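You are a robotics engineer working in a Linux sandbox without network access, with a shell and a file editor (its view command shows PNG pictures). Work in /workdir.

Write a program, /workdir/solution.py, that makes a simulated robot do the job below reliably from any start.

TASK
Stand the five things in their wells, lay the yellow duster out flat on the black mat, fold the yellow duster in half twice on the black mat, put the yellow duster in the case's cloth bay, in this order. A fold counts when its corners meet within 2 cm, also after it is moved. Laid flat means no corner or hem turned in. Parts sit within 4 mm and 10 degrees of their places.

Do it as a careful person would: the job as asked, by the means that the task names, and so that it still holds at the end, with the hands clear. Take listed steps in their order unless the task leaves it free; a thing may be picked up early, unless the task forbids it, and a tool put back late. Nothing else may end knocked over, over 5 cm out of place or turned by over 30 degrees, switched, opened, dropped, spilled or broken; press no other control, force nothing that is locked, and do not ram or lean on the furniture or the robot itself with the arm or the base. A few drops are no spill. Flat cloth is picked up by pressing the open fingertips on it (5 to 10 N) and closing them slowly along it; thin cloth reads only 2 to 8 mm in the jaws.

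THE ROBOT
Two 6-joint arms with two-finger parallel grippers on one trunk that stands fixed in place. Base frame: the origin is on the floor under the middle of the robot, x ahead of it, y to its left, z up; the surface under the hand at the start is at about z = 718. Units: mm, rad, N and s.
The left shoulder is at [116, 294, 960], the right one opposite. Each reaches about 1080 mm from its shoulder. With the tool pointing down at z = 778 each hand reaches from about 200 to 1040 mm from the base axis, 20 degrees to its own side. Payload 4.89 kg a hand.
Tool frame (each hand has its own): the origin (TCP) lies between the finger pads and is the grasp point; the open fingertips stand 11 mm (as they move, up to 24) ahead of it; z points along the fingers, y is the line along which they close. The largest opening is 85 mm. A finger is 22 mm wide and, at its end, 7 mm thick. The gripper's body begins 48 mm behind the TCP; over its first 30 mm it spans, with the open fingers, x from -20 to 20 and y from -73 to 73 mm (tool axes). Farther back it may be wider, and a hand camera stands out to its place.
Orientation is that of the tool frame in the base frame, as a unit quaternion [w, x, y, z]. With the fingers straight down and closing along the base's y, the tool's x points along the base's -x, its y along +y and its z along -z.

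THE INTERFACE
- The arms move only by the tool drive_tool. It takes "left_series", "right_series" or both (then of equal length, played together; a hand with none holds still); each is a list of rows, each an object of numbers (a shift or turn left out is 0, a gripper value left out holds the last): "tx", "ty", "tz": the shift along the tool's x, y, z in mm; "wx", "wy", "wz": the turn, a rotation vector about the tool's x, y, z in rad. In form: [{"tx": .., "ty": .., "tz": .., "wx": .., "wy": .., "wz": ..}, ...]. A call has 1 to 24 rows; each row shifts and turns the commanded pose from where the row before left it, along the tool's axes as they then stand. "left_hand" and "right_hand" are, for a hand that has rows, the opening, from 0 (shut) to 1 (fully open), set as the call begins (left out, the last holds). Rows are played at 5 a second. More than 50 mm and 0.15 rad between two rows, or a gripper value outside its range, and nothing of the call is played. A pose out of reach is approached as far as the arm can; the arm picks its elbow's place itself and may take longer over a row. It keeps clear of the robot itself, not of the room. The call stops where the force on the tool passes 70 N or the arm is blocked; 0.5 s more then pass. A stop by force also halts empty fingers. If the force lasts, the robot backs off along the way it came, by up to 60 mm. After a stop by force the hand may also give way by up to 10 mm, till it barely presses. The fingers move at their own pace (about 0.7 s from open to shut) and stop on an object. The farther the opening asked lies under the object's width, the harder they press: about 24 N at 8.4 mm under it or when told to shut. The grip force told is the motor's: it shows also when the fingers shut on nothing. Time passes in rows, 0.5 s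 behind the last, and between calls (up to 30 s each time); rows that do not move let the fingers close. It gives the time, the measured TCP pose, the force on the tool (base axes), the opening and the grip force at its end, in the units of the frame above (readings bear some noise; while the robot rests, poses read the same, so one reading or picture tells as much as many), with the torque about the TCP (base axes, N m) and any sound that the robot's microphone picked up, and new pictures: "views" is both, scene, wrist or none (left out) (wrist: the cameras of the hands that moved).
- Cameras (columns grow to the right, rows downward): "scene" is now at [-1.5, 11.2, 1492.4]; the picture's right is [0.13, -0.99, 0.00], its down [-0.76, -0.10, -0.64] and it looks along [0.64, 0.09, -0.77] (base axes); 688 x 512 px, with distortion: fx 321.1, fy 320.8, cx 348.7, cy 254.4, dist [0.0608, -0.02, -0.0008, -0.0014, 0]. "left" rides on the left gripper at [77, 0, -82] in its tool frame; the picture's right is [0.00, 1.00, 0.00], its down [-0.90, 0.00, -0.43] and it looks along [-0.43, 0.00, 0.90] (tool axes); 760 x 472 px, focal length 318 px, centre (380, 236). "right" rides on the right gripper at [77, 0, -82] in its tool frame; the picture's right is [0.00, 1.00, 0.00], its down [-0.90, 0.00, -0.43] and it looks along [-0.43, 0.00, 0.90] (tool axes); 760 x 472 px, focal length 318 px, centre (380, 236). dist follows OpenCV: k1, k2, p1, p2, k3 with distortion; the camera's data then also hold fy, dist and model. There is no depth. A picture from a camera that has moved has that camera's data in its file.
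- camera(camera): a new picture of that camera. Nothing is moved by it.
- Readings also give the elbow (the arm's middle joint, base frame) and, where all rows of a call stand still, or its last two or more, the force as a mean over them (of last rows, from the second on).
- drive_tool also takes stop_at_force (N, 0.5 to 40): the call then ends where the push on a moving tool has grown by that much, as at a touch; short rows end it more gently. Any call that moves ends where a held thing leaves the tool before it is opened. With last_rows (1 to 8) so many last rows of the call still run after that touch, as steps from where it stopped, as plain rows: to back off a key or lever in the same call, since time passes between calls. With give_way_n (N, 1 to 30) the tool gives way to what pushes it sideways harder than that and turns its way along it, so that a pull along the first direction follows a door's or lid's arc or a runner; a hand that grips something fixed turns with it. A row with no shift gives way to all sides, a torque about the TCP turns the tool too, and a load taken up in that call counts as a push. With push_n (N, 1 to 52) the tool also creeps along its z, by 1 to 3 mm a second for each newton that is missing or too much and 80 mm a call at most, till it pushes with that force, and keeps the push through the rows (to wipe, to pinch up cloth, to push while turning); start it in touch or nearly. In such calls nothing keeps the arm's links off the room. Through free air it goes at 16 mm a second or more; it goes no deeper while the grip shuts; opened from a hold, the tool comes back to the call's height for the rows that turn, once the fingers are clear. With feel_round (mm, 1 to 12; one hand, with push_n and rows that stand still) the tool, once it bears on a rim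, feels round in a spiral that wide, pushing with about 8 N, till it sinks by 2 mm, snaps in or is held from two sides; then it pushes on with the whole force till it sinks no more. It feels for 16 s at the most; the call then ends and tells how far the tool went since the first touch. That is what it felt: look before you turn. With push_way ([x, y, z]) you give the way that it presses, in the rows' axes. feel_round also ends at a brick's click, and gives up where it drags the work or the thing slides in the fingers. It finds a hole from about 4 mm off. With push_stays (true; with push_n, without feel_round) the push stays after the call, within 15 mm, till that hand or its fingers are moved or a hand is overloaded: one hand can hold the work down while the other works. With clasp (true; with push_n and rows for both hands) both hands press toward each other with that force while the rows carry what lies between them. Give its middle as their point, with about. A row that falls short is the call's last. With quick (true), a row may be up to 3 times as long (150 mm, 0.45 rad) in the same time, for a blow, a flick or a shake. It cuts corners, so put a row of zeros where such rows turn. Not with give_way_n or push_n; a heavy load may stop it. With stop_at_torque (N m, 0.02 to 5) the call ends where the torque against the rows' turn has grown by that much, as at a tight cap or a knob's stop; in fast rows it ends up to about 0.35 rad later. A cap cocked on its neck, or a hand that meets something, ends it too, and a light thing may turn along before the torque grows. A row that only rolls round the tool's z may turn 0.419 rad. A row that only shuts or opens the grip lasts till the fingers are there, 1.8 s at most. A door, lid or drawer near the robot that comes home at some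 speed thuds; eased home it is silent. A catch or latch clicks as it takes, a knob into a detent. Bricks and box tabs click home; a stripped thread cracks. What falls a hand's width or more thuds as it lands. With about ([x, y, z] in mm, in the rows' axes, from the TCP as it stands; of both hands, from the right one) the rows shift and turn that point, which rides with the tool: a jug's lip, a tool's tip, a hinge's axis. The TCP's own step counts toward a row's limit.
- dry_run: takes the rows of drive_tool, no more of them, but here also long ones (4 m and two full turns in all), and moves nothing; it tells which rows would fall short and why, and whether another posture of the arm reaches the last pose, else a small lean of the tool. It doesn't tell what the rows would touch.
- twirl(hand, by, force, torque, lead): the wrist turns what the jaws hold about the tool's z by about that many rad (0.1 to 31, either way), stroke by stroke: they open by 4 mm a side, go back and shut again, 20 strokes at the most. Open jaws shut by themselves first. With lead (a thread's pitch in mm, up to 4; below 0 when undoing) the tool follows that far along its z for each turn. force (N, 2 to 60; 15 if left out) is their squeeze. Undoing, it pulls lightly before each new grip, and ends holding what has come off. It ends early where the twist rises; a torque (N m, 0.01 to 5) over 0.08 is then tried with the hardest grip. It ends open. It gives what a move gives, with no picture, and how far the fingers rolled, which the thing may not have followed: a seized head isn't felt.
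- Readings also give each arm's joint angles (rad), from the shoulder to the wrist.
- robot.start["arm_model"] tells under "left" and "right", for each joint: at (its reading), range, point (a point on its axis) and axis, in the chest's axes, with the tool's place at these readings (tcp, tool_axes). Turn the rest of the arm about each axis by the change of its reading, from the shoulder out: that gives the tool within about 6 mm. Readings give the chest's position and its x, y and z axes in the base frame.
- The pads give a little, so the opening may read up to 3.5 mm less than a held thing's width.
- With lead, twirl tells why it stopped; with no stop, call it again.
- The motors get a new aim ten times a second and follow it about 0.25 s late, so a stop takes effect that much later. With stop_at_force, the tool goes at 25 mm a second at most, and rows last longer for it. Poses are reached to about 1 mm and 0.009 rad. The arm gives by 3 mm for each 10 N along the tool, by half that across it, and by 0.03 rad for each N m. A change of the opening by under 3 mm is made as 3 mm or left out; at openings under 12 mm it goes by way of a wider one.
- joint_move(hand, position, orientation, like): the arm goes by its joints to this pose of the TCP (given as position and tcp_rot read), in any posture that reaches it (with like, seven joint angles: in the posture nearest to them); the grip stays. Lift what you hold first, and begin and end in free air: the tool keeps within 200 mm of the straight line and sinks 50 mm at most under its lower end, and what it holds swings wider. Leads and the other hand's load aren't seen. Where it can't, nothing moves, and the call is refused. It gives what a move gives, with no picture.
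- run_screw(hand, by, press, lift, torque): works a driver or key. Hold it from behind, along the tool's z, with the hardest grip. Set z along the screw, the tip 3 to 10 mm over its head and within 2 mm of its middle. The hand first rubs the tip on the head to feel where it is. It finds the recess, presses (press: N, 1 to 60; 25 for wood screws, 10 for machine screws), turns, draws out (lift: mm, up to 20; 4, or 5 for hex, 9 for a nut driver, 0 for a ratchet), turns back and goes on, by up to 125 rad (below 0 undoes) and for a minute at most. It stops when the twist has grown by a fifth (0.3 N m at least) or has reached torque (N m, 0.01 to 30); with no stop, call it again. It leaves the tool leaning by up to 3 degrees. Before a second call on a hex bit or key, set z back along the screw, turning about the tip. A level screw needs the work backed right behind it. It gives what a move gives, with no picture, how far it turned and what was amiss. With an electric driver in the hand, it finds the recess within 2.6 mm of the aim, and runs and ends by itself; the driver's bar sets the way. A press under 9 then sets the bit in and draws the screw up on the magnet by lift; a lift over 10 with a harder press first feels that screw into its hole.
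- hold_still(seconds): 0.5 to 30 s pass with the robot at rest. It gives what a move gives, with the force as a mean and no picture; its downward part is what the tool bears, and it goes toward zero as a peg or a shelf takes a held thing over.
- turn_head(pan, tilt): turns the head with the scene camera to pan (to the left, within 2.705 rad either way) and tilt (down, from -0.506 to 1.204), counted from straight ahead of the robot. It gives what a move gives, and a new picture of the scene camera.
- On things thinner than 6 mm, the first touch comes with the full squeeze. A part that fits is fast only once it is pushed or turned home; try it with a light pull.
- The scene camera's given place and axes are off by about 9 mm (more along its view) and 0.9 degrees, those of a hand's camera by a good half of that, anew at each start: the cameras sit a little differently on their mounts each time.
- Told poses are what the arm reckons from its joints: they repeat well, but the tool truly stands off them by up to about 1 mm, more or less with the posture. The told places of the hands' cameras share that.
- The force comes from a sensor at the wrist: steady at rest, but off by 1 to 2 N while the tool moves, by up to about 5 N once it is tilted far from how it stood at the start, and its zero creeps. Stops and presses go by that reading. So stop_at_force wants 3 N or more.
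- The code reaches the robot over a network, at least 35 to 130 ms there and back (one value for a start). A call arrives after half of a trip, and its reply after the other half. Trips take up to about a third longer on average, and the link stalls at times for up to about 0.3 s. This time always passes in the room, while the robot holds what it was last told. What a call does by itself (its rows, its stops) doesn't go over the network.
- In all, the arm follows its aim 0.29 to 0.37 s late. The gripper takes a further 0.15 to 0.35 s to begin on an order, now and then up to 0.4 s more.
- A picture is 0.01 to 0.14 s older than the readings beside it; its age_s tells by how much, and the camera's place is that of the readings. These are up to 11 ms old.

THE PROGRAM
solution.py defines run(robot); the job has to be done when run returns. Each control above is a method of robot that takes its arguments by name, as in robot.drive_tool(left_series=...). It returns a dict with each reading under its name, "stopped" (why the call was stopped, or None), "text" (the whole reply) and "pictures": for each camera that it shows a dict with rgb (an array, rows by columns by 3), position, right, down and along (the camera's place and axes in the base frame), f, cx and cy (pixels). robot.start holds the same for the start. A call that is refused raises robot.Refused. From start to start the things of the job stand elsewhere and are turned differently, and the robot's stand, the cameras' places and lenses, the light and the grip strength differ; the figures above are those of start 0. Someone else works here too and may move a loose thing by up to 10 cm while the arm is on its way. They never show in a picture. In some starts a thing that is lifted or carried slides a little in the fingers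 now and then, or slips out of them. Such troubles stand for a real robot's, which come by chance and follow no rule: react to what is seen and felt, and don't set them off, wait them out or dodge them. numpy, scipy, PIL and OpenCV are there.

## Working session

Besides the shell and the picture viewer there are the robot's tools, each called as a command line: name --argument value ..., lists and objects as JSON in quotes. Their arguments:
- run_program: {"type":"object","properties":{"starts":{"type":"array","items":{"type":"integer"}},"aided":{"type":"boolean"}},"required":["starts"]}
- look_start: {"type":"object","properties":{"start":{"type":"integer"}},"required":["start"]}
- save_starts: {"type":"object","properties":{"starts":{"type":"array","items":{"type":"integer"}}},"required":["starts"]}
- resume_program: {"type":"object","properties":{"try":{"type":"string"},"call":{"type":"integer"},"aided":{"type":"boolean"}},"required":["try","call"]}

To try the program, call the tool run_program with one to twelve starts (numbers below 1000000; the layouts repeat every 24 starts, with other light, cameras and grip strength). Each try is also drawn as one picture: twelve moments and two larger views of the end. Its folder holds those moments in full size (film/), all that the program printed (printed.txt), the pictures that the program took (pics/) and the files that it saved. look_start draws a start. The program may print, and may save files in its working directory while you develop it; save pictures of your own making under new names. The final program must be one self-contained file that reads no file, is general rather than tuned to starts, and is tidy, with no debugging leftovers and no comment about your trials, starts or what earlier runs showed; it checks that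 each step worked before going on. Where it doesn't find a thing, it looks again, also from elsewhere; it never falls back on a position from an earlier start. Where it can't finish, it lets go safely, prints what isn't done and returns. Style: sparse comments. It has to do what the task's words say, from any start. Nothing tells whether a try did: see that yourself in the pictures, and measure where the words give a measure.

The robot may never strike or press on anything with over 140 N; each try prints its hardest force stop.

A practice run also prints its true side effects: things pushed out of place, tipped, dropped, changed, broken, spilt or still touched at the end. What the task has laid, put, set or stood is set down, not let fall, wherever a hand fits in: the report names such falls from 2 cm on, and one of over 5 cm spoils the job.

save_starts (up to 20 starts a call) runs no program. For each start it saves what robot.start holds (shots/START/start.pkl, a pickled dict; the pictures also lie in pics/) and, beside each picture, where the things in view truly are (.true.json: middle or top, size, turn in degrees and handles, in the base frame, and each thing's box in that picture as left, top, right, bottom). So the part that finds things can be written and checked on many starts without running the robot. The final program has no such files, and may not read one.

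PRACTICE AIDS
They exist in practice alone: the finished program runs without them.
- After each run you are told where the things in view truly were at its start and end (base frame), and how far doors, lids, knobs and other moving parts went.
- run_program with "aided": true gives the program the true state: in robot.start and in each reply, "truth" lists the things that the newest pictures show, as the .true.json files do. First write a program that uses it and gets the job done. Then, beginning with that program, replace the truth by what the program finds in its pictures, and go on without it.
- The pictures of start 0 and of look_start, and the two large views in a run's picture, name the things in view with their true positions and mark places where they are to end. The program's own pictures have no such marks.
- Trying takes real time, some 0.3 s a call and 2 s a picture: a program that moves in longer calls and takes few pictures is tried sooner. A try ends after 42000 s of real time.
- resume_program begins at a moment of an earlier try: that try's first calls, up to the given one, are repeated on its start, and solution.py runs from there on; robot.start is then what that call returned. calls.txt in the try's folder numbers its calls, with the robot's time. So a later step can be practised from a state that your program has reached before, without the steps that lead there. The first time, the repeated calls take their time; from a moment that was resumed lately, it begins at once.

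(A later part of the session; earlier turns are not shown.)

```bash
cd /workdir; sed -n 900,1400p solution.py
```

```text
def cloth_depth(view, points, white, least):
    """How far points of a millimetre grid lie inside the duster's shape in a picture; NaN where it shows nothing."""
    colours = view.sample(view.smooth, points) * (white.mean() / white)
    blobs, _ = ndimage.label(ndimage.binary_opening(yellowness(colours) > least, np.ones((3, 3))))
    core = (np.bincount(blobs.ravel()) > 6000)[blobs] & (blobs > 0)
    strength = colours[..., :2].min(axis=-1) - colours[..., 2]
    mask = core & (strength > ndimage.maximum_filter(strength, 9) / 2)
    mask = ndimage.binary_fill_holes(mask | ndimage.binary_erosion(core, iterations=3))
    depth = np.where(mask, ndimage.distance_transform_edt(mask) - 0.5, 0.5 - ndimage.distance_transform_edt(~mask))
    return np.where(ndimage.binary_erosion(view.sample(view.clear, points) > 0.5, iterations=7), depth, np.nan)


def corner_tips(view, frame, white):
    """Where a picture shows the outermost tip, and the top layer's, of a corner that points along the frame's x."""
    points = frame.grid(np.arange(-110, 30, 0.5), np.arange(-70, 70, 0.5))
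    colours = view.sample(view.smooth, points) * (white.mean() / white)
    cloth = yellowness(colours) > 0.15
    relief = 200 * ndimage.gaussian_gradient_magnitude(np.log(colours[..., 1] + 10), 1.0)
    for mask, least in ((cloth, 3), (cloth & (relief < 1.5 + 2.5 * np.median(relief[:, :60])), 6)):
        blobs, _ = ndimage.label(ndimage.binary_opening(mask, iterations=least))
        inner = blobs[:, :60]
        part = frame.to_local(points[blobs == np.bincount(inner[inner > 0], minlength=1).argmax()])
        yield part[part[:, 0].argmax()]


def corner_gap(views, frame, white):
    """The distance between those two tips, each taken where its lines of sight meet."""
    if not views:
        raise Trouble("the duster's corners are not to be seen")
    tips = []
    for seen in zip(*(corner_tips(view, frame, white) for view in views)):
        across = [np.cross(np.eye(3), unit(tip - frame.to_local(view.place))) for view, tip in zip(views, seen)]
        tips.append(np.linalg.lstsq(np.vstack(across), np.hstack(list(map(np.dot, across, seen))), rcond=0.1)[0])
    return length(tips[0] - tips[1])


Hold = collections.namedtuple("Hold", "index along clean after_corner before_corner")


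class Spread:
    """The duster as it lies: its outline in the bench frame, anticlockwise with a point each millimetre.

    Pictures from several sides agree on the outline only where it lies low; raised tells how far they differ.
    relief is a map of how fast the shading changes, which it does at every fold.
    """

    def __init__(self, views, bench, white, level=3.0):
        self.low = np.array([-200, TABLE[2] + 6])
        points = bench.grid(np.arange(self.low[0], TABLE[1] - 6), np.arange(self.low[1], 330), level)
        least = np.where(inside(bench.to_local(points), BOARD, 10), 0.28, 0.15)
        for view in views:
            settle_on_mat(view, bench)
        depths = np.reshape([cloth_depth(view, points, white, least) for view in views], (-1, *least.shape))
        mask = np.nansum(depths.clip(-30, 10), axis=0) > 0
        if mask.sum() < 6000:
            raise Trouble("the duster is not to be seen")
        shades = [ndimage.gaussian_gradient_magnitude(np.log(view.sample(view.smooth[..., 1], points) + 10), 2.0)
                  for view in views]
        self.relief = 100 * np.sum(shades, axis=0, where=depths > 8) / np.sum(depths > 8, axis=0).clip(1)
        contour = max(cv2.findContours(np.uint8(mask), cv2.RETR_EXTERNAL, cv2.CHAIN_APPROX_NONE)[0], key=len)
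        ring = ndimage.gaussian_filter1d(contour[::-1, 0].astype(float), 1.0, axis=0, mode="wrap")
        way = np.cumsum(length(ring - np.roll(ring, 1, axis=0)))
        ring = np.column_stack([np.interp(np.arange(way[-1]), way, c, period=way[-1]) for c in ring.T])
        on_ring = depths[:, ring[:, 1].round().astype(int), ring[:, 0].round().astype(int)]
        seen = (np.isfinite(on_ring).sum(axis=0) > 1) & inside(ring + self.low, TABLE, -9)
        self.raised = np.where(seen, np.fmax.reduce(on_ring) - np.fmin.reduce(on_ring), 10)
        self.ring = np.pad(ring + self.low, ((0, 0), (0, 1)))
        filled = np.argwhere(cv2.fillPoly(np.zeros(mask.shape, np.uint8), [contour], 1))
        self.share = len(filled) / SIDE ** 2
        self.middle = np.append(filled.mean(axis=0)[::-1] + self.low, 0)

    def stretch(self, first, count, way=1):
        return self.ring[(first + way * np.arange(count)) % len(self.ring)]

    def corners(self):
        """Outline points that stand out, each with how much it looks like one of the cloth's own corners."""
        ahead, behind = (np.roll(self.ring, k, axis=0) - self.ring for k in (-12, 12))
        bend = np.arctan2(np.cross(-behind, ahead)[:, 2], np.sum(-behind * ahead, axis=1))
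        found = {}
        for i in np.flatnonzero((bend > 0.6) & (bend == ndimage.maximum_filter1d(bend, 25, mode="wrap"))):
            (a, u, miss_a), (b, v, miss_b) = (fit_line(self.stretch(i + 5 * way, 22, way)) for way in (1, -1))
            tip = crossing(a, u, b, v)
            found[i] = (ramp(abs(u @ v), 0.5, 0.22) * ramp(length(self.ring - tip).min(), 5, 2.5)
                        * ramp(max(miss_a, miss_b), 2.0, 0.9) * ramp(np.roll(self.raised, 20 - i)[:41].mean(), 7, 3))
        return found

    def features(self, i):
        middle, along, miss = fit_line(self.stretch(i - 12, 25))
        patch = Frame(middle, bearing(along)).grid(np.arange(-14, 15, 2), np.arange(10, 41, 2))[..., :2] - self.low
        return along, miss, np.roll(self.raised, 10 - i)[:21].mean(), ndimage.map_coordinates(
            self.relief, patch.T[::-1], order=0).mean()

    def holds(self):
        """Places to pinch the outline; clean tells how much each looks like a single layer at a hem."""
        size, corners = len(self.ring), self.corners()
        own = np.array(list(corners.values())) > 0.5
        for i in range(0, size, 4):
            offsets = wrap(np.array(list(corners)) - i, size)
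            if np.all(np.abs(offsets) >= MARGIN):
                along, miss, raised, relief = self.features(i)
                clean = ramp(miss, 3.5, 1.2) * ramp(raised, 6, 1.5) * ramp(relief, 2.2, 0.45)
                yield Hold(i, along, clean, *(np.any(np.abs(offsets[own] - side * MARGIN) < 4) for side in (-1, 1)))

    def choices(self):
        """Pairs of holds on one hem, and single holds paired with themselves, each with its promise."""
        for first, last in itertools.product(list(self.holds()), repeat=2):
            count = (last.index - first.index) % len(self.ring)
            worth = 50 * first.after_corner + 50 * last.before_corner
            if count == 0:
                yield (30 + worth / 2) * first.clean + length(self.ring[first.index] - self.middle) / 20, first, last
            elif 96 <= count <= SIDE - 2 * MARGIN + 8 and first.clean * last.clean > 0.1:
                points = self.stretch(first.index, count)
                chord = unit(points[-1] - points[0])
                bow = length(np.cross(points - points[0], chord)).max() / count
                raised = np.mean(np.roll(self.raised, -first.index)[:count] > 4)
                straight = ramp(min(chord @ first.along, chord @ last.along), 0.85, 0.97) * ramp(bow, 0.12, 0.03)
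                yield (count + worth) * first.clean * last.clean * straight * (1 - raised / 2), first, last

    def square(self):
        """Corners of the four straight sides that fit the outline best, and how far the outline strays from them."""
        box = np.pad(cv2.boxPoints(cv2.minAreaRect(np.float32(self.ring[:, :2]))), ((0, 0), (0, 1))).astype(float)
        ends = np.sort([length(self.ring - corner).argmin() for corner in box])
        counts = (np.roll(ends, -1) - ends) % len(self.ring)
        if counts.min() < 60:
            return box, np.inf
        lines = [fit_line(self.stretch(i + 8, count - 16)) for i, count in zip(ends, counts)]
        corners = np.array([crossing(*lines[k][:2], lines[k - 1][0], -lines[k - 1][1]) for k in range(4)])
        return corners, max([miss for _, _, miss in lines] + [length(self.ring - corner).min() for corner in corners])

    def curls(self):
        """Where those corners of the open duster belong that stand up."""
        corners, stray = self.square()
        if stray > 24 or self.share < 0.93:
            return []
        gaps = length(self.ring - corners[:, None])
        raised = np.array([self.raised[gap < gap.min() + 12].mean() for gap in gaps])
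        return list(corners[(raised > 4.2) & (raised + gaps.min(axis=1) / 2 > 7)])

    def smooth(self):
        """Whether no flap lies turned back on top."""
        return np.sum(self.relief > 1.3) < 2400

    def folds(self):
        """How many times the duster is neatly halved: 0 if it lies flat, None if it is in disorder."""
        corners, stray = self.square()
        sides = np.sort(length(corners - np.roll(corners, 1, axis=0)))
        if stray < 9 and self.share > 0.965:
            return 0
        if stray < 11 and np.abs(sides - [160, 160, 318, 318]).max() < 10:
            return 1
        if stray < 13 and np.abs(sides - 161).max() < 10 and self.smooth():
            return 2
        return None


# ---------------------------------------------------------------- moving and looking

OVERVIEWS = [((-70, -160, 30), 400, np.pi / 2), ((-20, -180, 30), 340, np.pi / 2 + 0.65, 0.15),
             ((-160, -170, 30), 340, np.pi / 2 - 0.7, 0.15)]


class Worker(Body):
    """The robot at the bench: finds it, looks about and moves clear of what stands there."""

    def __init__(self, robot):
        super().__init__(robot)
        self.mount = {hand: np.zeros(6) for hand in HANDS}
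        self.bench = self.case = self.home = self.white = self.hand = self.idle = None
        self.things = {}

    def look(self, camera):
        picture = self.robot.camera(camera=camera)["pictures"][camera]
        if camera == "scene":
            return View(picture)
        return View(picture, self.mount[camera], self.pose(camera), self.width(camera))

    def obstacles(self, things=None, case=None):
        solids = [block(self.bench, box) for box in [TABLE, BOARD] + KEEP_OUT]
        solids += [block(case or self.case or self.bench, box) for box in [CASE] + WALLS]
        return Obstacles(solids + [thing.solid() for thing in (self.things.values() if things is None else things)])

    def clearance(self, points, grow=0.0):
        """How high points are over the table, the board or the case."""
        on_bench, on_case = self.bench.to_local(points), self.case.to_local(points)
        level = np.where(inside(on_bench, TABLE), 0.0, -200.0)
        level[inside(on_bench, BOARD, grow)] = BOARD_TOP
        for box in [CASE] + WALLS:
            level[inside(on_case, box, grow)] = box[5]
        return on_bench[..., 2] - level

    def balls(self, hand, p, rot, q, local):
        return np.vstack([placed(local, p, rot), arm_balls(self.chain[hand], q)])

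    def ways(self, hand, start, goal):
        """Ways between two poses on which no joint passes its end, the low and straight ones first."""
        chain = self.chain[hand]
        for bend, rise, straight in itertools.product((0, 80, 170), (None, 0, 40, 90, 160, 240), (True, False)):
            level = max(start[0][2], goal[0][2]) + (rise or 0)
            ends = [start, goal] if rise is None else [(at_height(p, level), rot) for p, rot in (start, goal)]
            first, last = (chain.solve(*end, margin=-0.05) for end in ends)
            if first is None or last is None:
                continue
            count = int(max(np.abs(last - first).max() / 0.12, (length(ends[1][0] - ends[0][0]) + bend) / 35)) + 2
            way = []
            for share in np.linspace(0, 1, count)[1:-1]:
                p, rot = chain.forward(first + (last - first) * share)[:2]
                p = ends[0][0] + (ends[1][0] - ends[0][0]) * share if straight else p
                way.append((p + unit(at_height(chain.base - p, 0)) * bend * np.sin(np.pi * share), rot))
            yield [ends[0], *way, ends[1], goal]

    def travel(self, hand, p, rot, grip=None, load=None, **options):
        """Goes to a pose through free air. load gives balls for what the hand carries."""
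        chain, other = self.chain[hand], HANDS[hand == "left"]
        local = np.vstack([hand_balls(self.width(hand)), hand_balls(self.width(hand) if grip is None else grip)]
                          + ([] if load is None else [load]))
        obstacles = self.obstacles()
        idle = self.balls(other, *self.pose(other), self.joints(other), hand_balls(self.width(other)))

        def gap(pose):
            q = chain.solve(*pose, margin=-0.05)
            if q is None:
                return -np.inf
            balls = self.balls(hand, *pose, q, local)
            return min(obstacles.gap(balls), gap_between(balls, idle) - 20)

        if gap(self.pose(hand)) == -np.inf:
            self.move(hand, self.pose(hand)[0] + unit(chain.base + UP * 100 - self.pose(hand)[0]) * 40)
        start = self.pose(hand)
        ends, gaps = np.array([start[0], p]), np.array([max(gap(start), -40), max(gap((p, rot)), 0)])
        for margin in (20, 6):
            for way in self.ways(hand, start, (p, rot)):
                if all(gap(pose) > min(margin, *(gaps - 2 + length(ends - pose[0]) * np.where(gaps < 0, 0.7, 0.1)))
                       for pose in way):
                    way = [b for a, b in zip([start] + way, way)
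                           if length(a[0] - b[0]) > 0.05 or not np.allclose(a[1], b[1], atol=1e-3)] or way[-1:]
                    return self.follow({hand: way}, grip=None if grip is None else {hand: grip}, **options)
        raise Trouble(f"there is no free way for the {hand} hand")

    def vantage(self, hand, target, distance, yaw, lean=0.0):
        """A pose within reach, as near as may be to the one asked, from which the hand's camera sees the target."""
        chain, obstacles = self.chain[hand], self.obstacles()
        outward = unit(at_height(target - chain.base, 0))
        for farther, tip in itertools.product((0, 50, 110), np.arange(0, 0.9, 0.08)):
            rot = turn(np.cross(outward, UP) * tip) @ facing(yaw, lean)
            p = target - rot @ (LENS + unit([-0.36, 0, 0.93]) * (distance + farther))
            q = chain.solve(p, rot, margin=0.25)
            if q is not None and obstacles.gap(self.balls(hand, p, rot, q, hand_balls(85))) > 25:
                return p, rot
        return None

    def look_from(self, hand, target, distance, yaw, lean=0.0):
        """Pictures of a place on the bench: one, or none where the hand can't get there."""
        pose = self.vantage(hand, self.bench.to_room(target), distance, self.bench.yaw + yaw, lean)
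        with contextlib.suppress(Trouble):
            if pose and not self.travel(hand, *pose, grip=85):
                self.jaws({hand: 85})
                return [self.look(hand)]
        return []

    def rest(self, hand):
        """A pose that keeps a hand out of the way."""
        def room(pose):
            return min(obstacles.gap(self.balls(hand, *pose, chain.solve(*pose), hand_balls(85))), 20)

        chain, obstacles = self.chain[hand], self.obstacles()
        return max(((np.array([x, np.sign(chain.base[1]) * y, 1080]), facing(0.0))
                    for x, y in ((480, 560), (380, 300), (360, 200), (380, 100))), key=room)

    def park(self, hand):
        self.travel(hand, *self.rest(hand))

    def find_bench(self):
        view = View(self.robot.start["pictures"]["scene"])
        guess = Frame([750, 0, 721], 0.0)
        for pan in (0.0, -0.5, 0.5, None):
            score, self.bench = match_sketch(view, guess, (130, -20), (465, 245), 0, 600,
                                             np.radians(np.arange(0, 360, 4)), 12)
            if score > 0.52:
                self.bench = match_sketch(view, self.bench, (130, -20), (465, 245), 0, 20,
                                          np.radians(np.arange(-4, 4.1)), 4)[1]
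                return
            if pan is not None:
                self.reading = self.robot.turn_head(pan=pan, tilt=0.87)
                view = self.look("scene")
        raise Trouble("the case and the mat are not to be seen")

    def survey(self):
        """Finds the bench exactly, and with it how the working hand's camera sits. Returns the pictures taken."""
        self.find_bench()
        wells = self.bench.to_room([-180, 0, 0])
        self.hand, self.idle = sorted(HANDS, key=lambda h: length(wells - self.chain[h].base))
        self.park(self.idle)
        sightings = []
        for place in [OVERVIEWS[0], (MAT, 430, np.pi / 2), OVERVIEWS[1], ((-185, -5, 43), 200, 2.4), OVERVIEWS[2]]:
            middle, half = (MAT, (235, 235)) if place[0] is MAT else ((-110, 0, FOAM_TOP), (175, 140))
            for view in self.look_from(self.hand, *place):
                score, seeming = match_sketch(view, self.bench, middle[:2], half, middle[2], 40 if sightings else 80,
                                              np.radians(np.arange(-4, 4.1)), 2.5)
                if score > 0.4:
                    self.bench = self.bench if sightings else seeming
                    sightings.append((view, seeming, middle))
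        if len(sightings) < 3:
            raise Trouble("the case is not to be seen from close by")
        self.mount[self.hand], self.bench = calibrate(sightings, self.bench)
        self.case = self.bench
        views = [view for view, _, _ in sightings]
        table = self.bench.grid(np.arange(-250, 100, 10), np.arange(190, 260, 10))
        self.white = np.median(np.vstack([v.sample(v.smooth, table)[v.sample(v.clear, table) > 0.5] for v in views]), 0)
        return views


# ---------------------------------------------------------------- standing the things in their wells

WELL_VIEWS = [((-170, 0, 60), 270, 2.9), ((-170, 0, 60), 270, 1.7)]
# How far above a thing's foot the fingers end.
GRIP_LEVEL = {"tin": 21.5, "cleaner": 42, "oil": 31, "slide": 33, "tuner": 24}


def grips_from_above(name):
    """Ways to hold a thing to stand it up: the tool's pose in the thing's frame, the width held, and a cost."""
    size = SIZES[name]
    leans = np.radians([0, -12, 12, -24, 24, -36, 36, -47, -57, -66, -78, -90])
    for lean, inset, side in itertools.product(leans, (17, 11, 6), range(1 if name in PROFILES else 2)):
        rot, width = facing(side * np.pi / 2, lean), size[1 - side]
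        height = GRIP_LEVEL[name] + inset * np.cos(lean) + 9 * abs(np.sin(lean)) - size[2] / 2
        if lean or inset == 17:
            yield (UP * height - rot[:, 2] * (tip_reach(width) - inset), rot), width, lean ** 2 + (17 - inset) / 15


def grips_from_beside(name):
    size = SIZES[name]
    leans, sides = np.radians([0, -15, 15, -30, 30]), range(0, 4, 4 if name in PROFILES else 1)
    for lean, way, height, side in itertools.product(leans, (-1, 1), (-5, -15, 8), sides):
        rot, width = facing(side * np.pi / 2, way * np.pi / 2 + lean), size[1 - side % 2]
        yield (UP * height - rot[:, 2] * (tip_reach(width) - 8), rot), width, lean ** 2 + abs(height + 5) / 15


class Packer(Worker):

    def seat(self, name, case=None):
        case = case or self.case
        middle = case.to_room([*WELLS[name][:2], WELL_FLOOR + SIZES[name][2] / 2])
        return Thing(name, middle, case.axes, FOAM_TOP - WELL_FLOOR)

    def seated(self, name):
        return name in self.things and self.things[name].sunk > 0

    def evidence(self, views, name, thing=None):
        others = [other for other in self.things.values() if other.name != name]
        return [Evidence(view, name, self.white, self.bench,
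                         [other for other in others
                          if not thing or length(other.middle - view.place) < length(thing.middle - view.place)])
                for view in views]

    def find_case(self, views):
        """Looks for the case, which is loose, where it was and then, if its rim fits badly, farther off."""
        def likeness(fit):
            case, share = fit
            return share + 0.3 * (fit is fits[0]) + sum(
                max(fitness(self.evidence(views, name), self.seat(name, case))[0],
                    fit_case(case, sights, [name], (3,), with_rim=False)[1]) for name in WELLS)

        sights = [(view, view.clear) for view in views]
        fits = [fit_case(self.case, sights, [], (9, 4, 2))]
        if fits[0][1] < 0.7:
            guesses = [match_sketch(view, self.case, RIM[:2], (195, 120), FOAM_TOP, 130,
                                    np.radians(np.arange(-36, 37, 3)), 4)[1] for view in views[:2]]
            fits += [fit_case(guess, sights, [], (9, 4, 2)) for guess in guesses]
            fits = [max(fits, key=likeness)]
        if fits[0][1] > 0.35:
            self.case = fits[0][0]

    def find_things(self, views=None):
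        """Finds all five, with a closer look at those that are unclear or don't stand upright."""
        places = WELL_VIEWS if all(map(self.seated, SIZES)) else OVERVIEWS + WELL_VIEWS[:1]
        views = views or [view for place in places for view in self.look_from(self.hand, *place)]
        self.find_case(views)
        scores, self.things = {}, {name: self.seat(name) for name in SIZES if self.seated(name)}
        for name in SIZES:
            scores[name], self.things[name] = self.find(views, name)
            if scores[name] < 0.38:
                del self.things[name]
        for name in SIZES:
            thing = self.things.get(name)
            if not (thing and (thing.sunk or scores[name] > 0.57 and thing.axes[2, 2] > 0.85)):
                self.search(name)

    def search(self, name):
        """Looks closely where a thing seems to be, and then all over the bench."""
        hunch, best = self.things.pop(name, None), 0.42
        spots = [(-280, -190, 30), (120, -190, 30), (-80, -40, 30), (-330, 30, 0), (-150, 170, 0), (100, 150, 0), MAT]
        for count, spot in enumerate([self.bench.to_local(hunch.middle)] + spots if hunch else spots):
            views = [view for yaw in (-0.9, 0.9) for view in self.look_from(self.hand, spot, 260, np.pi / 2 + yaw, 0.15)]
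            score, thing = self.find(views, name, hunch) if views else (0, None)
            if score > best:
                best, self.things[name] = score, thing
            if best > (0.48 if hunch and count == 0 else 0.55):
                return

    def find(self, views, name, hunch=None):
        """Looks for a thing in its well first, then anywhere. Gives how well it fits, and the thing."""
        seat = self.seat(name)
        evidence = self.evidence(views, name, seat)
        score = fitness(evidence, snap(evidence, seat, (3, 2, 1), (0.8, 0.8, 0.1, 0.003, 0.003, 0.003)))[0]
        if score > 0.47:
            return score, seat
        free = find_thing(self.evidence(views, name), name, self.bench, self.clearance, hunch)
        return free if free[0] > score and length(free[1].middle - seat.middle) > 8 else (max(score, free[0]), seat)

    def access(self, thing, grip, openings, obstacles, picking):
        """The best turn about a thing's own axis to reach it with a grip: (cost, tool pose, opening), or None."""
        chain, options = self.chain[self.hand], []
        axes = thing.axes
        if thing.round:
            axes = tool_axes(axes[:, 2], np.cross(UP, axes[:, 2]) if abs(axes[2, 2]) < 0.99 else self.bench.axes[:, 1])
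        for angle in np.linspace(0, 2 * np.pi, 36 if thing.round else 2, endpoint=False):
            p, rot = compose((thing.middle, axes @ turn(UP * angle)), grip)
            back = unit(UP - rot[:, 2]) * 65 if picking else UP * 40
            joints = [chain.solve(p + back * k, rot, margin=0.03) for k in (0, 0.5, 1)]
            if any(q is None for q in joints) or np.abs(joints[0] - joints[2]).max() > 1:
                continue
            q = joints[0]
            strain = (2 * ramp(-q[2], -0.6, 0) ** 2 + 0.05 * abs(q[5]) + 0.5 * ramp(abs(q[5]), 2.85, 3.05)
                      + ramp(abs(np.cos(q[4])), 0.5, 1) + (1 + rot[2, 2]))
            for narrower, opening in enumerate(openings):
                local = hand_balls(opening)
                balls = np.vstack([self.balls(self.hand, p + back * k, rot, q, local)
                                   for k, q in zip((0, 0.5, 1), joints)] + [placed(hand_balls(openings[-1] - 8), p, rot)])
                balls[:, 3] += np.minimum(balls[:, 3] - 3.7, 20) * 0.3
                gap = obstacles.gap(balls)
                if gap > 0.5:
                    options.append((strain + 3 / (gap + 1.5) + 0.15 * narrower, (p, rot), opening))
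                if gap > 12:
                    break
        return min(options, key=lambda option: option[0], default=None)

    def plan(self, name, goal):
        """The best way to bring a thing to a goal: (cost, pick pose, opening, place pose, width), or None."""
        thing, plans = self.things[name], []
        others = [other for other in self.things.values() if other is not thing]
        if any(goal.meets(other) or other.meets(goal) for other in others):
            return None
        obstacles = self.obstacles(others)
        for start in [thing] + (thing.twins() if name == "slide" and thing.axes[2, 2] < 0.5 else []):
            for grip, width, cost in grips_from_above(name) if goal.axes[2, 2] > 0.5 else grips_from_beside(name):
                if plans and cost > min(plan[0] for plan in plans):
                    continue
                place = self.access(goal, grip, [width + 10], obstacles, False)
                pick = place and self.access(start, grip, [width + 26, width + 16, width + 8], obstacles, True)
                if pick:
                    plans.append((cost + place[0] + pick[0], pick[1], pick[2], place[1], width))
        return min(plans, key=lambda plan: plan[0], default=None)

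    def as_expected(self, view, near):
        """Whether the things about a place, as far as a picture shows them well, are still where they were."""
        for name, thing in self.things.items():
            evidence = self.evidence([view], name, thing)
            if not thing.sunk and length(thing.middle - near) < 200 and evidence[0].scores(thing)[1] > 0.7:
                if fitness(evidence, snap(evidence, thing, (3, 2, 1), (1, 1, 1, 0.03, 0.03, 0.03))) < 0.25:
                    return False
        return True

    def pick(self, name, pose, opening, width):
        """Takes a thing up. Returns it as it lies in the tool's frame."""
        hand, thing = self.hand, self.things[name]
        p, rot = pose
        back = unit(UP - rot[:, 2])
        self.travel(hand, p + back * 65, rot, grip=opening)
        view = self.look(hand)
        if not self.as_expected(view, thing.middle):
            raise Trouble("something has been moved")
        seen = snap(self.evidence([view], name, thing), thing, (3, 2, 1), (0.5, 0.5, 0.05, 0.002, 0.002, 0.02))
        p, rot = compose((seen.middle, seen.axes), compose(inverse((thing.middle, thing.axes)), pose))
        if self.move(hand, p, rot, stop_at_force=8):
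            self.move(hand, p + back * 65, rot)
            raise Trouble(f"the fingers met something at the {name}")
        self.jaws({hand: width + 3}, rows=2)
        self.jaws({hand: width - 12}, rows=3)
        if abs(self.width(hand) - width + 1) > 4:
            self.jaws({hand: opening}, rows=3)
            self.move(hand, p + back * 65, rot)
            raise Trouble(f"the {name} was missed")
        del self.things[name]
        held = seen.moved(*inverse(self.pose(hand)))
        self.lift(held)
        return held

    def lift(self, held):
        """Lifts a thing clear; one near the table's edge is first stood upright and brought in low over the board."""
        hand, (p, rot) = self.hand, self.pose(self.hand)
        thing = held.moved(p, rot)
        overhang = -180 - self.bench.to_local(thing.middle)[1]
        if overhang > 15:
            self.move(hand, p + UP * (BOARD_TOP + 6 - self.bench.to_local(thing.skin())[:, 2].min()), rot, step=10)
            righting = turn(np.cross(thing.axes[:, 2], UP) * (thing.axes[2, 2] > 0.8))
            for share in (1, 0.7, 0.4):
                goal = Thing(held.name, thing.middle + self.bench.axes[:, 1] * overhang * share, righting @ thing.axes)
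                rise = BOARD_TOP + 7 - self.bench.to_local(goal.skin())[:, 2].min()
                with contextlib.suppress(Trouble):
                    self.travel(hand, *compose((goal.middle + UP * rise, goal.axes), inverse((held.middle, held.axes))),
```

```bash
cd /workdir; sed -n 1400,1700p solution.py
```

```text
                    self.travel(hand, *compose((goal.middle + UP * rise, goal.axes), inverse((held.middle, held.axes))),
                                load=held.balls() + [0, 0, 0, 2], step=12, swing=0.08)
                    break
        self.move(hand, self.pose(hand)[0] + UP * 19, step=10)

    def in_hand(self, held, width):
        """Looks how a thing now lies in the fingers."""
        if self.width(self.hand) < width - 5:
            raise Trouble(f"the {held.name} slipped from the fingers")
        view = self.look(self.hand)
        evidence = [Evidence(view, held.name, self.white, self.bench)]
        p, rot = view.tool
        ticks = np.arange(-12, 12.1, 1.5)
        shifts = np.array([(x, 0, z) for x in ticks for z in ticks])
        squared = tool_axes(held.axes[:, 2] * [1, 0, 1], np.array([0, 1.0, 0]))
        if not held.round:
            squared = max((squared @ turn(UP * k * np.pi / 2) for k in range(4)), key=lambda a: np.sum(a * held.axes))
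        held = Thing(held.name, held.middle * [1, 0, 1], squared)
        tries = []
        for angle in np.radians([0, -4, 4, -8, 8, -13, 13, -19, 19, -26, 26]):
            thing = held.moved(p, rot @ turn([0, angle, 0]))
            scores = fitness(evidence, thing, shifts @ rot.T)
            tries.append((scores.max(), thing.moved(rot @ shifts[scores.argmax()], np.eye(3))))
        guesses = [held.moved(p, rot)] + [thing for _, thing in sorted(tries, key=lambda pair: -pair[0])[:3]]
        fits = [snap(evidence, guess, (3, 2, 1, 0.7), (0.5, 0.1, 0.5, 0.002, 0.01, 0.002), rot) for guess in guesses]
        scores = [fitness(evidence, thing)[0] + 0.05 * (thing is fits[0]) for thing in fits]
        return fits[int(np.argmax(scores))].moved(*inverse(view.tool)), view

    def put(self, held, width, pose, goal):
        """Carries a thing to its goal and sets it down there, or else on a free spot."""
        hand, name = self.hand, held.name
        for attempt in range(8):
            try:
                if attempt == 5:
                    goal, pose = self.refuge(held, width)
                self.travel(hand, pose[0] + UP * (goal.sunk + 24), pose[1], load=held.balls(), step=35)
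            except Trouble:
                continue
            self.jaws({hand: width - 12})
            held, view = self.in_hand(held, width)
            goal = self.well_in(view, held) if goal.sunk else goal
            before, pose = pose, self.aligned(held, pose[1], goal)
            if length(pose[0] - before[0]) < 6 and self.lower(pose, goal.sunk):
                break
        else:
            self.move(hand, at_height(self.pose(hand)[0], self.bench.origin[2] + 30), stop_at_force=6)
            goal = held.moved(*self.pose(hand))
        self.jaws({hand: width + 9}, rows=4)
        self.things[name] = goal
        p, rot = self.pose(hand)
        self.move(hand, p + unit(UP * 1.5 - rot[:, 2]) * 60, step=25)

    def well_in(self, view, held):
        """The seat for a held thing, as the picture from above its well shows it."""
        usable = view.clear.copy()
        for thing in [*self.things.values(), held.moved(*view.tool)]:
            usable &= ~ndimage.binary_dilation(view.shadow(thing.skin(around=24)), iterations=2)
        empty = [name for name in WELLS if not self.seated(name)]
        case, share = fit_case(self.case, [(view, usable)], empty, (7, 3.5, 2))
        if share > 0.4:
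            self.case = fit_case(case, [(view, usable)], [held.name], (2.5, 1.5), with_rim=False)[0]
        else:
            self.find_case([view])
        return self.seat(held.name)

    def lower(self, pose, depth):
        """Lowers what is held to a pose, feeling for the hole if it meets the rim. Returns whether it got there."""
        hand, (p, rot) = self.hand, pose
        self.move(hand, p + UP * (depth + 5), rot, step=10)
        self.move(hand, p - UP * 3, rot, step=2.5, stop_at_force=7)
        if depth and self.pose(hand)[0][2] > p[2] + 4:
            self.drive(**{hand + "_series": [STILL]}, push_n=8, feel_round=4, push_way=(-rot[2]).tolist())
        if self.pose(hand)[0][2] < p[2] + (4 if depth else 8):
            return True
        self.move(hand, self.pose(hand)[0] + UP * 25, step=10)
        return False

    @staticmethod
    def aligned(held, rot, goal):
        """The tool pose, with axes near rot, that brings a held thing to the goal."""
        axes = rot @ held.axes
        if held.round:
            axes = tool_axes(goal.axes[:, 2], axes[:, 1])
        else:
            axes = goal.axes @ turn(UP * np.pi * (axes[:, 0] @ goal.axes[:, 0] < 0))
        return compose((goal.middle, axes), inverse((held.middle, held.axes)))

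    def free_spots(self, thing, lying):
        """Poses on the board, clear of the rest, that stand a thing up or lay it with its top toward the arm."""
        others = np.array([other.middle for other in self.things.values() if other.name != thing.name] + [0 * UP])
        places = self.bench.to_room([(x, -208 if thing.axes[2, 2] > 0.95 else -185, BOARD_TOP)
                                     for x in range(-130, 81, 35)])
        places = places[~inside(self.case.to_local(places), CASE, 45)]
        for place in sorted(places, key=lambda p: -length(others - p).min())[:4]:
            axes = self.bench.axes
            if lying and abs(thing.axes[2, 2]) < 0.7:
                axes = turn(UP * (bearing(self.chain[self.hand].base - place) - bearing(thing.axes[:, 2]))) @ thing.axes
                axes = tool_axes(at_height(axes[:, 2], 0), axes[:, 1])
            if length(others - place).min() > 70:
                yield Thing(thing.name, place - UP * Thing(thing.name, 0 * UP, axes).skin(around=36)[:, 2].min(), axes)

    def refuge(self, held, width):
        """A free spot for a held thing, and the tool's pose there."""
        grip, now = inverse((held.middle, held.axes)), held.moved(*self.pose(self.hand))
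        for goal in itertools.chain(self.free_spots(now, False), self.free_spots(now, True)):
            place = self.access(goal, grip, [width + 10], self.obstacles(), False)
            if place:
                return goal, place[1]
        raise Trouble(f"there is no place to set the {held.name} down")

    def open_wells(self, filled, case=None):
        """The wells that a hand can get at while these are filled."""
        obstacles = self.obstacles([self.seat(name, case) for name in filled], case)
        return {name for name in WELLS if name not in filled and any(
            self.access(self.seat(name, case), grip, [width + 10], obstacles, False)
            for grip, width, _ in grips_from_above(name))}

    def slide_case(self, shift):
        """Slides the case along the board by its front wall. Returns whether there was room for that."""
        hand, moved = self.hand, Frame(self.case.origin + shift, self.case.yaw)
        if any(inside(moved.to_local(thing.skin()), CASE, 4).any() for thing in self.things.values() if not thing.sunk):
            return False
        things = Obstacles([thing.solid() for thing in self.things.values()])
        for x, roll in itertools.product((-45, -10, 25, 60), (np.pi, 0)):
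            p, rot = self.case.to_room([x, -112, 50]), facing(self.case.yaw + roll)
            states = [(q, rot, self.chain[hand].solve(q, rot)) for q in p + [0 * UP, UP * 70, shift, shift + UP * 70]]
            if all(state[2] is not None and things.gap(self.balls(hand, *state, hand_balls(26))) > 3 for state in states):
                self.travel(hand, p + UP * 70, rot, grip=26)
                if not self.move(hand, p, rot, stop_at_force=8):
                    self.jaws({hand: 0}, rows=4)
                    self.move(hand, p + shift, rot, stop_at_force=30)
                    self.case = Frame(self.case.origin + at_height(self.pose(hand)[0] - p, 0), self.case.yaw)
                    self.things.update({name: self.seat(name) for name in filter(self.seated, SIZES)})
                    self.jaws({hand: 26}, rows=4)
                self.move(hand, self.pose(hand)[0] + UP * 70, step=25)
                return True
        return False

    def draw_case_in(self, filled):
        """Brings the case nearer if an empty well is out of reach. Returns whether it did."""
        way = self.case.axes @ [0.25, -1, 0]
        for distance in range(0, 66, 5):
            if len(self.open_wells(filled, Frame(self.case.origin + way * distance, self.case.yaw))) + len(filled) == 5:
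                self.home = self.case.origin if self.home is None and distance else self.home
                return distance > 0 and self.slide_case(way * (distance + 6))
        return False

    def bring(self, goals):
        """Takes a thing to the first of these goals that can be reached. Returns that goal, if any."""
        for goal in goals:
            plan = self.plan(goal.name, goal)
            if plan:
                _, pick, opening, place, width = plan
                self.put(self.pick(goal.name, pick, opening, width), width, place, goal)
                return goal
        return None

    def pack_next(self, shifted):
        """Stands a thing in its well unless that bars another, or else makes room. Returns whether it seated one."""
        done = list(filter(self.seated, WELLS))
        waiting = [name for name in GRIP_LEVEL if name in self.things and name not in done]
        reachable = self.open_wells(done)
        goal = self.bring(self.seat(name) for name in waiting if self.open_wells(done + [name]) == reachable - {name})
        if goal or self.draw_case_in(done):
            return bool(goal) and self.seated(goal.name)
        spots = (spot for times, lying, name in itertools.product(range(3), (False, True), waiting)
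                 if shifted[name] == times for spot in self.free_spots(self.things[name], lying))
        goal = self.bring(spots) or self.bring(map(self.seat, waiting))
        if not goal:
            raise Trouble("what is left can't be reached" if waiting else "what is left is not to be seen")
        shifted[goal.name] += not goal.sunk
        return self.seated(goal.name)

    def pack(self, views):
        shifted = collections.Counter()
        for _ in range(20):
            self.find_things(views)
            views = None
            try:
                if all(map(self.seated, SIZES)):
                    home, self.home = self.home, None
                    if home is None or not self.slide_case(home - self.case.origin):
                        return
                while not all(map(self.seated, SIZES)) and self.pack_next(shifted):
                    pass
            except Trouble as trouble:
                print(f"Looking again: {trouble}.")
        if not all(map(self.seated, SIZES)):
            raise Trouble("not in its well: " + ", ".join(name for name in SIZES if not self.seated(name)))


# ---------------------------------------------------------------- handling the duster

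PINCH_LEVEL = 26.0
# To lay hanging cloth down, the hands go along rows of: way still to go, height, lean where the reach calls for it.
# Drawn in over the table's edge, its tips can't be tucked under; elsewhere they have to meet the mat at a slant.
OVER_EDGE = [(415, 370, 0.9), (395, 280, 0.75), (315, 160, 0.45), (195, 85, 0.15), (0, 48, 0)]
AT_A_SLANT = [(415, 370, 0.9), (390, 335, 0.8), (250, 280, 0.6), (110, 115, 0.3), (50, 70, 0.1), (-25, 48, 0)]
# Ways to draw the duster out and what each is worth: bearing, and 1 if the held hem leads or -1 if it is turned over.
DRAWS = {(90, 1): 1.0, (180, 1): 1.0, (-90, 1): 0.85, (90, -1): 0.7, (180, -1): 0.7, (-90, -1): 0.6}
# Way beyond a corner and height of the shut fingertips as they pat it down.
PAT = [(-45, 60), (-45, 13), (-45, 13), (-18, 11), (-8, 3), (-8, 2), (-8, 2), (-8, 2), (-8, 60)]
# Several layers are clamped where an end or a corner hangs over one of the table's edges.
EDGES = [Frame([TABLE[1], MAT[1], 0], 0.0), Frame([MAT[0], TABLE[2], 0], -np.pi / 2)]
# Rows of x from that edge, height, lean and opening for the fingertip that goes under them: to clamp them, to turn
# the halved duster's end over onto its far end, and to hoist the folded one. TOW runs along the bay's diagonal.
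CLAMP = [(40, 30, 0.45, 76), (37, -25, 0.6, 76), (7, -45, 0.85, 76), (7, 4, 0.85, 76), (7, 4, 0.85, 50),
         (7, 4, 0.85, 25), (7, 4, 0.85, 0)]
FAR_END = -221
TURN_OVER = [(12, 70, 0.5, 0), (12, 130, 0.25, 0), (-48, 128, 0, 0), (FAR_END + 110, 95, -0.3, 0),
             (FAR_END + 53, 55, -0.3, 0), (FAR_END + 31, 26, -0.3, 0)]
HOIST = [(12, 70, 0.6, 0), (-10, 160, 0.5, 0), (-70, 270, 0.4, 0)]
DIAGONAL = -np.pi / 4
TOW = [(-135, 255, 0.6, 0), (-120, 212, 0.6, 0), (-42, 165, 0.6, 0), (12, 118, 0.6, 0), (48, 68, 0.5, 0),
       (77, 27, 0.45, 28)]

# facing is the angle from the open side to the end or corner that is clamped, aside the clamp's way from its middle.
Course = collections.namedtuple("Course", "facing overhang aside rows in_case")


class Folder(Packer):
    """track is where the duster was last clamped; gathered points to the hem that the last pinch has shortened, and
    open_side is the bearing of the side where the hems of the first fold meet."""
    track, gathered, open_side = EDGES[0], np.zeros(3), 0.0

    def send(self, goals, grip=None):
        """Takes the hands to their poses, or to rest if they have none, in the order that works."""
        goals = {hand: goals.get(hand) or self.rest(hand) for hand in HANDS}
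        for hands in ([self.hand, self.idle], [self.idle, self.hand], [self.hand, self.idle]):
            with contextlib.suppress(Trouble):
                if not any(self.travel(hand, *goals[hand], grip=grip) for hand in hands):
                    return
            for hand in hands:
                with contextlib.suppress(Trouble):
                    self.park(hand)
        raise Trouble("there is no free way for the hands")

    def floor(self, point):
        """Height over the table of what lies under a point of the bench frame."""
        return -self.clearance(self.bench.to_room([at_height(point, 0)]))[0]

    def see_cloth(self, target):
        try:
            self.park(self.idle)
        except Trouble:
            self.send({})
        views = [view for yaw in (2.0, 0, -2.0)
                 for view in self.look_from(self.hand, target, 470 if on_mat(target) else 380, np.pi / 2 + yaw, 0.05)]
        return Spread(views, self.bench, self.white, 3 + np.clip(self.floor(target), 0, BAY_FLOOR))

    def find_cloth(self, first=MAT):
        for target in (first, self.bench.to_local(self.case.origin), MAT, MAT + [0, 200, 0], np.array([0, -170, 0])):
            with contextlib.suppress(Trouble):
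                spread = self.see_cloth(target)
                return spread if length(spread.middle - target) < 160 else self.see_cloth(spread.middle)
        raise Trouble("the duster is not to be seen")

    def hand_paths(self, hand, side, splays, rows):
        """Poses and joints with which a hand can follow one end of a line, with its camera outward or inward."""
        chain = self.chain[hand]
        for roll in (side > 0, side < 0):
            path = []
            for x, y, height, angle, span, lean in rows:
                splay = np.interp(height, (45, 100), splays)
                p = self.bench.to_room([x, y, height] + heading(angle) * (span / 2 + 18 * splay) * side)
                rot = turn(UP * (self.bench.yaw + angle)) @ turn([lean, 0, 0]) @ turn([0, splay * side, 0])
                rot = rot @ facing(np.pi * roll)
                q = chain.solve(p, rot, margin=0.05)
                if q is None or q[2] < 0.25 or p[0] < 210 or path and np.abs(q - path[-1][2]).max() > 1:
                    break
                path.append((p, rot, q))
            else:
                yield path

    def paths(self, stations):
        """Ways for the hands to carry a line through stations: its middle (x, y), height, bearing, span and lean.

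        A line with no span takes one hand. Two hands lean apart as far as their wrists need.
        """
        rows, obstacles = [stations[0]], self.obstacles()
        for first, last in zip(stations, stations[1:]):
            count = int(length(np.subtract(last, first) * [1, 1, 1, 150, 1, 150]) / 30) + 1
            rows += list(np.linspace(first, last, count + 1)[1:])
        rows.append(rows[-1] + [0, 0, 60, 0, 0, 0])
        teams = [(HANDS, splays) for splays in ((0, 0), (0.1, 0.1), (0.1, 0.2), (0.1, 0.3), (0.1, 0.42), (0.2, 0.42))]
        for team, splays in teams if rows[0][4] else [([self.hand], (0, 0)), ([self.idle], (0, 0))]:
            for sides in ((-1, 1), (1, -1)):
                for paths in itertools.product(*(self.hand_paths(*end, splays, rows) for end in zip(team, sides))):
                    moments = ([self.balls(hand, *state, hand_balls(50)) for hand, state in zip(team, states)]
                               for states in zip(*paths))
                    if all((len(arms) < 2 or gap_between(*arms) > 38) and obstacles.gap(np.vstack(arms)) > 0
                           for arms in moments):
                        yield {hand: [state[:2] for state in path[:-1]] for hand, path in zip(team, paths)}

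    def edge_path(self, track, course):
        """The least splay, and the poses, with which the hand clamps the cloth on a track and follows the course."""
        chain, obstacles, rest = self.chain[self.hand], self.obstacles(), self.rest(self.idle)
        idle = self.balls(self.idle, *rest, self.chain[self.idle].solve(*rest), hand_balls(85))
        trunk = Obstacles([block(Frame([0, 0, 0], 0.0), box) for box in TRUNK])
        rows = [(self.bench.beyond(track), *row) for row in CLAMP + course.rows]
        rows += [(self.case.beyond(Frame([0, 0, 0], DIAGONAL)), *row) for row in course.in_case]
```

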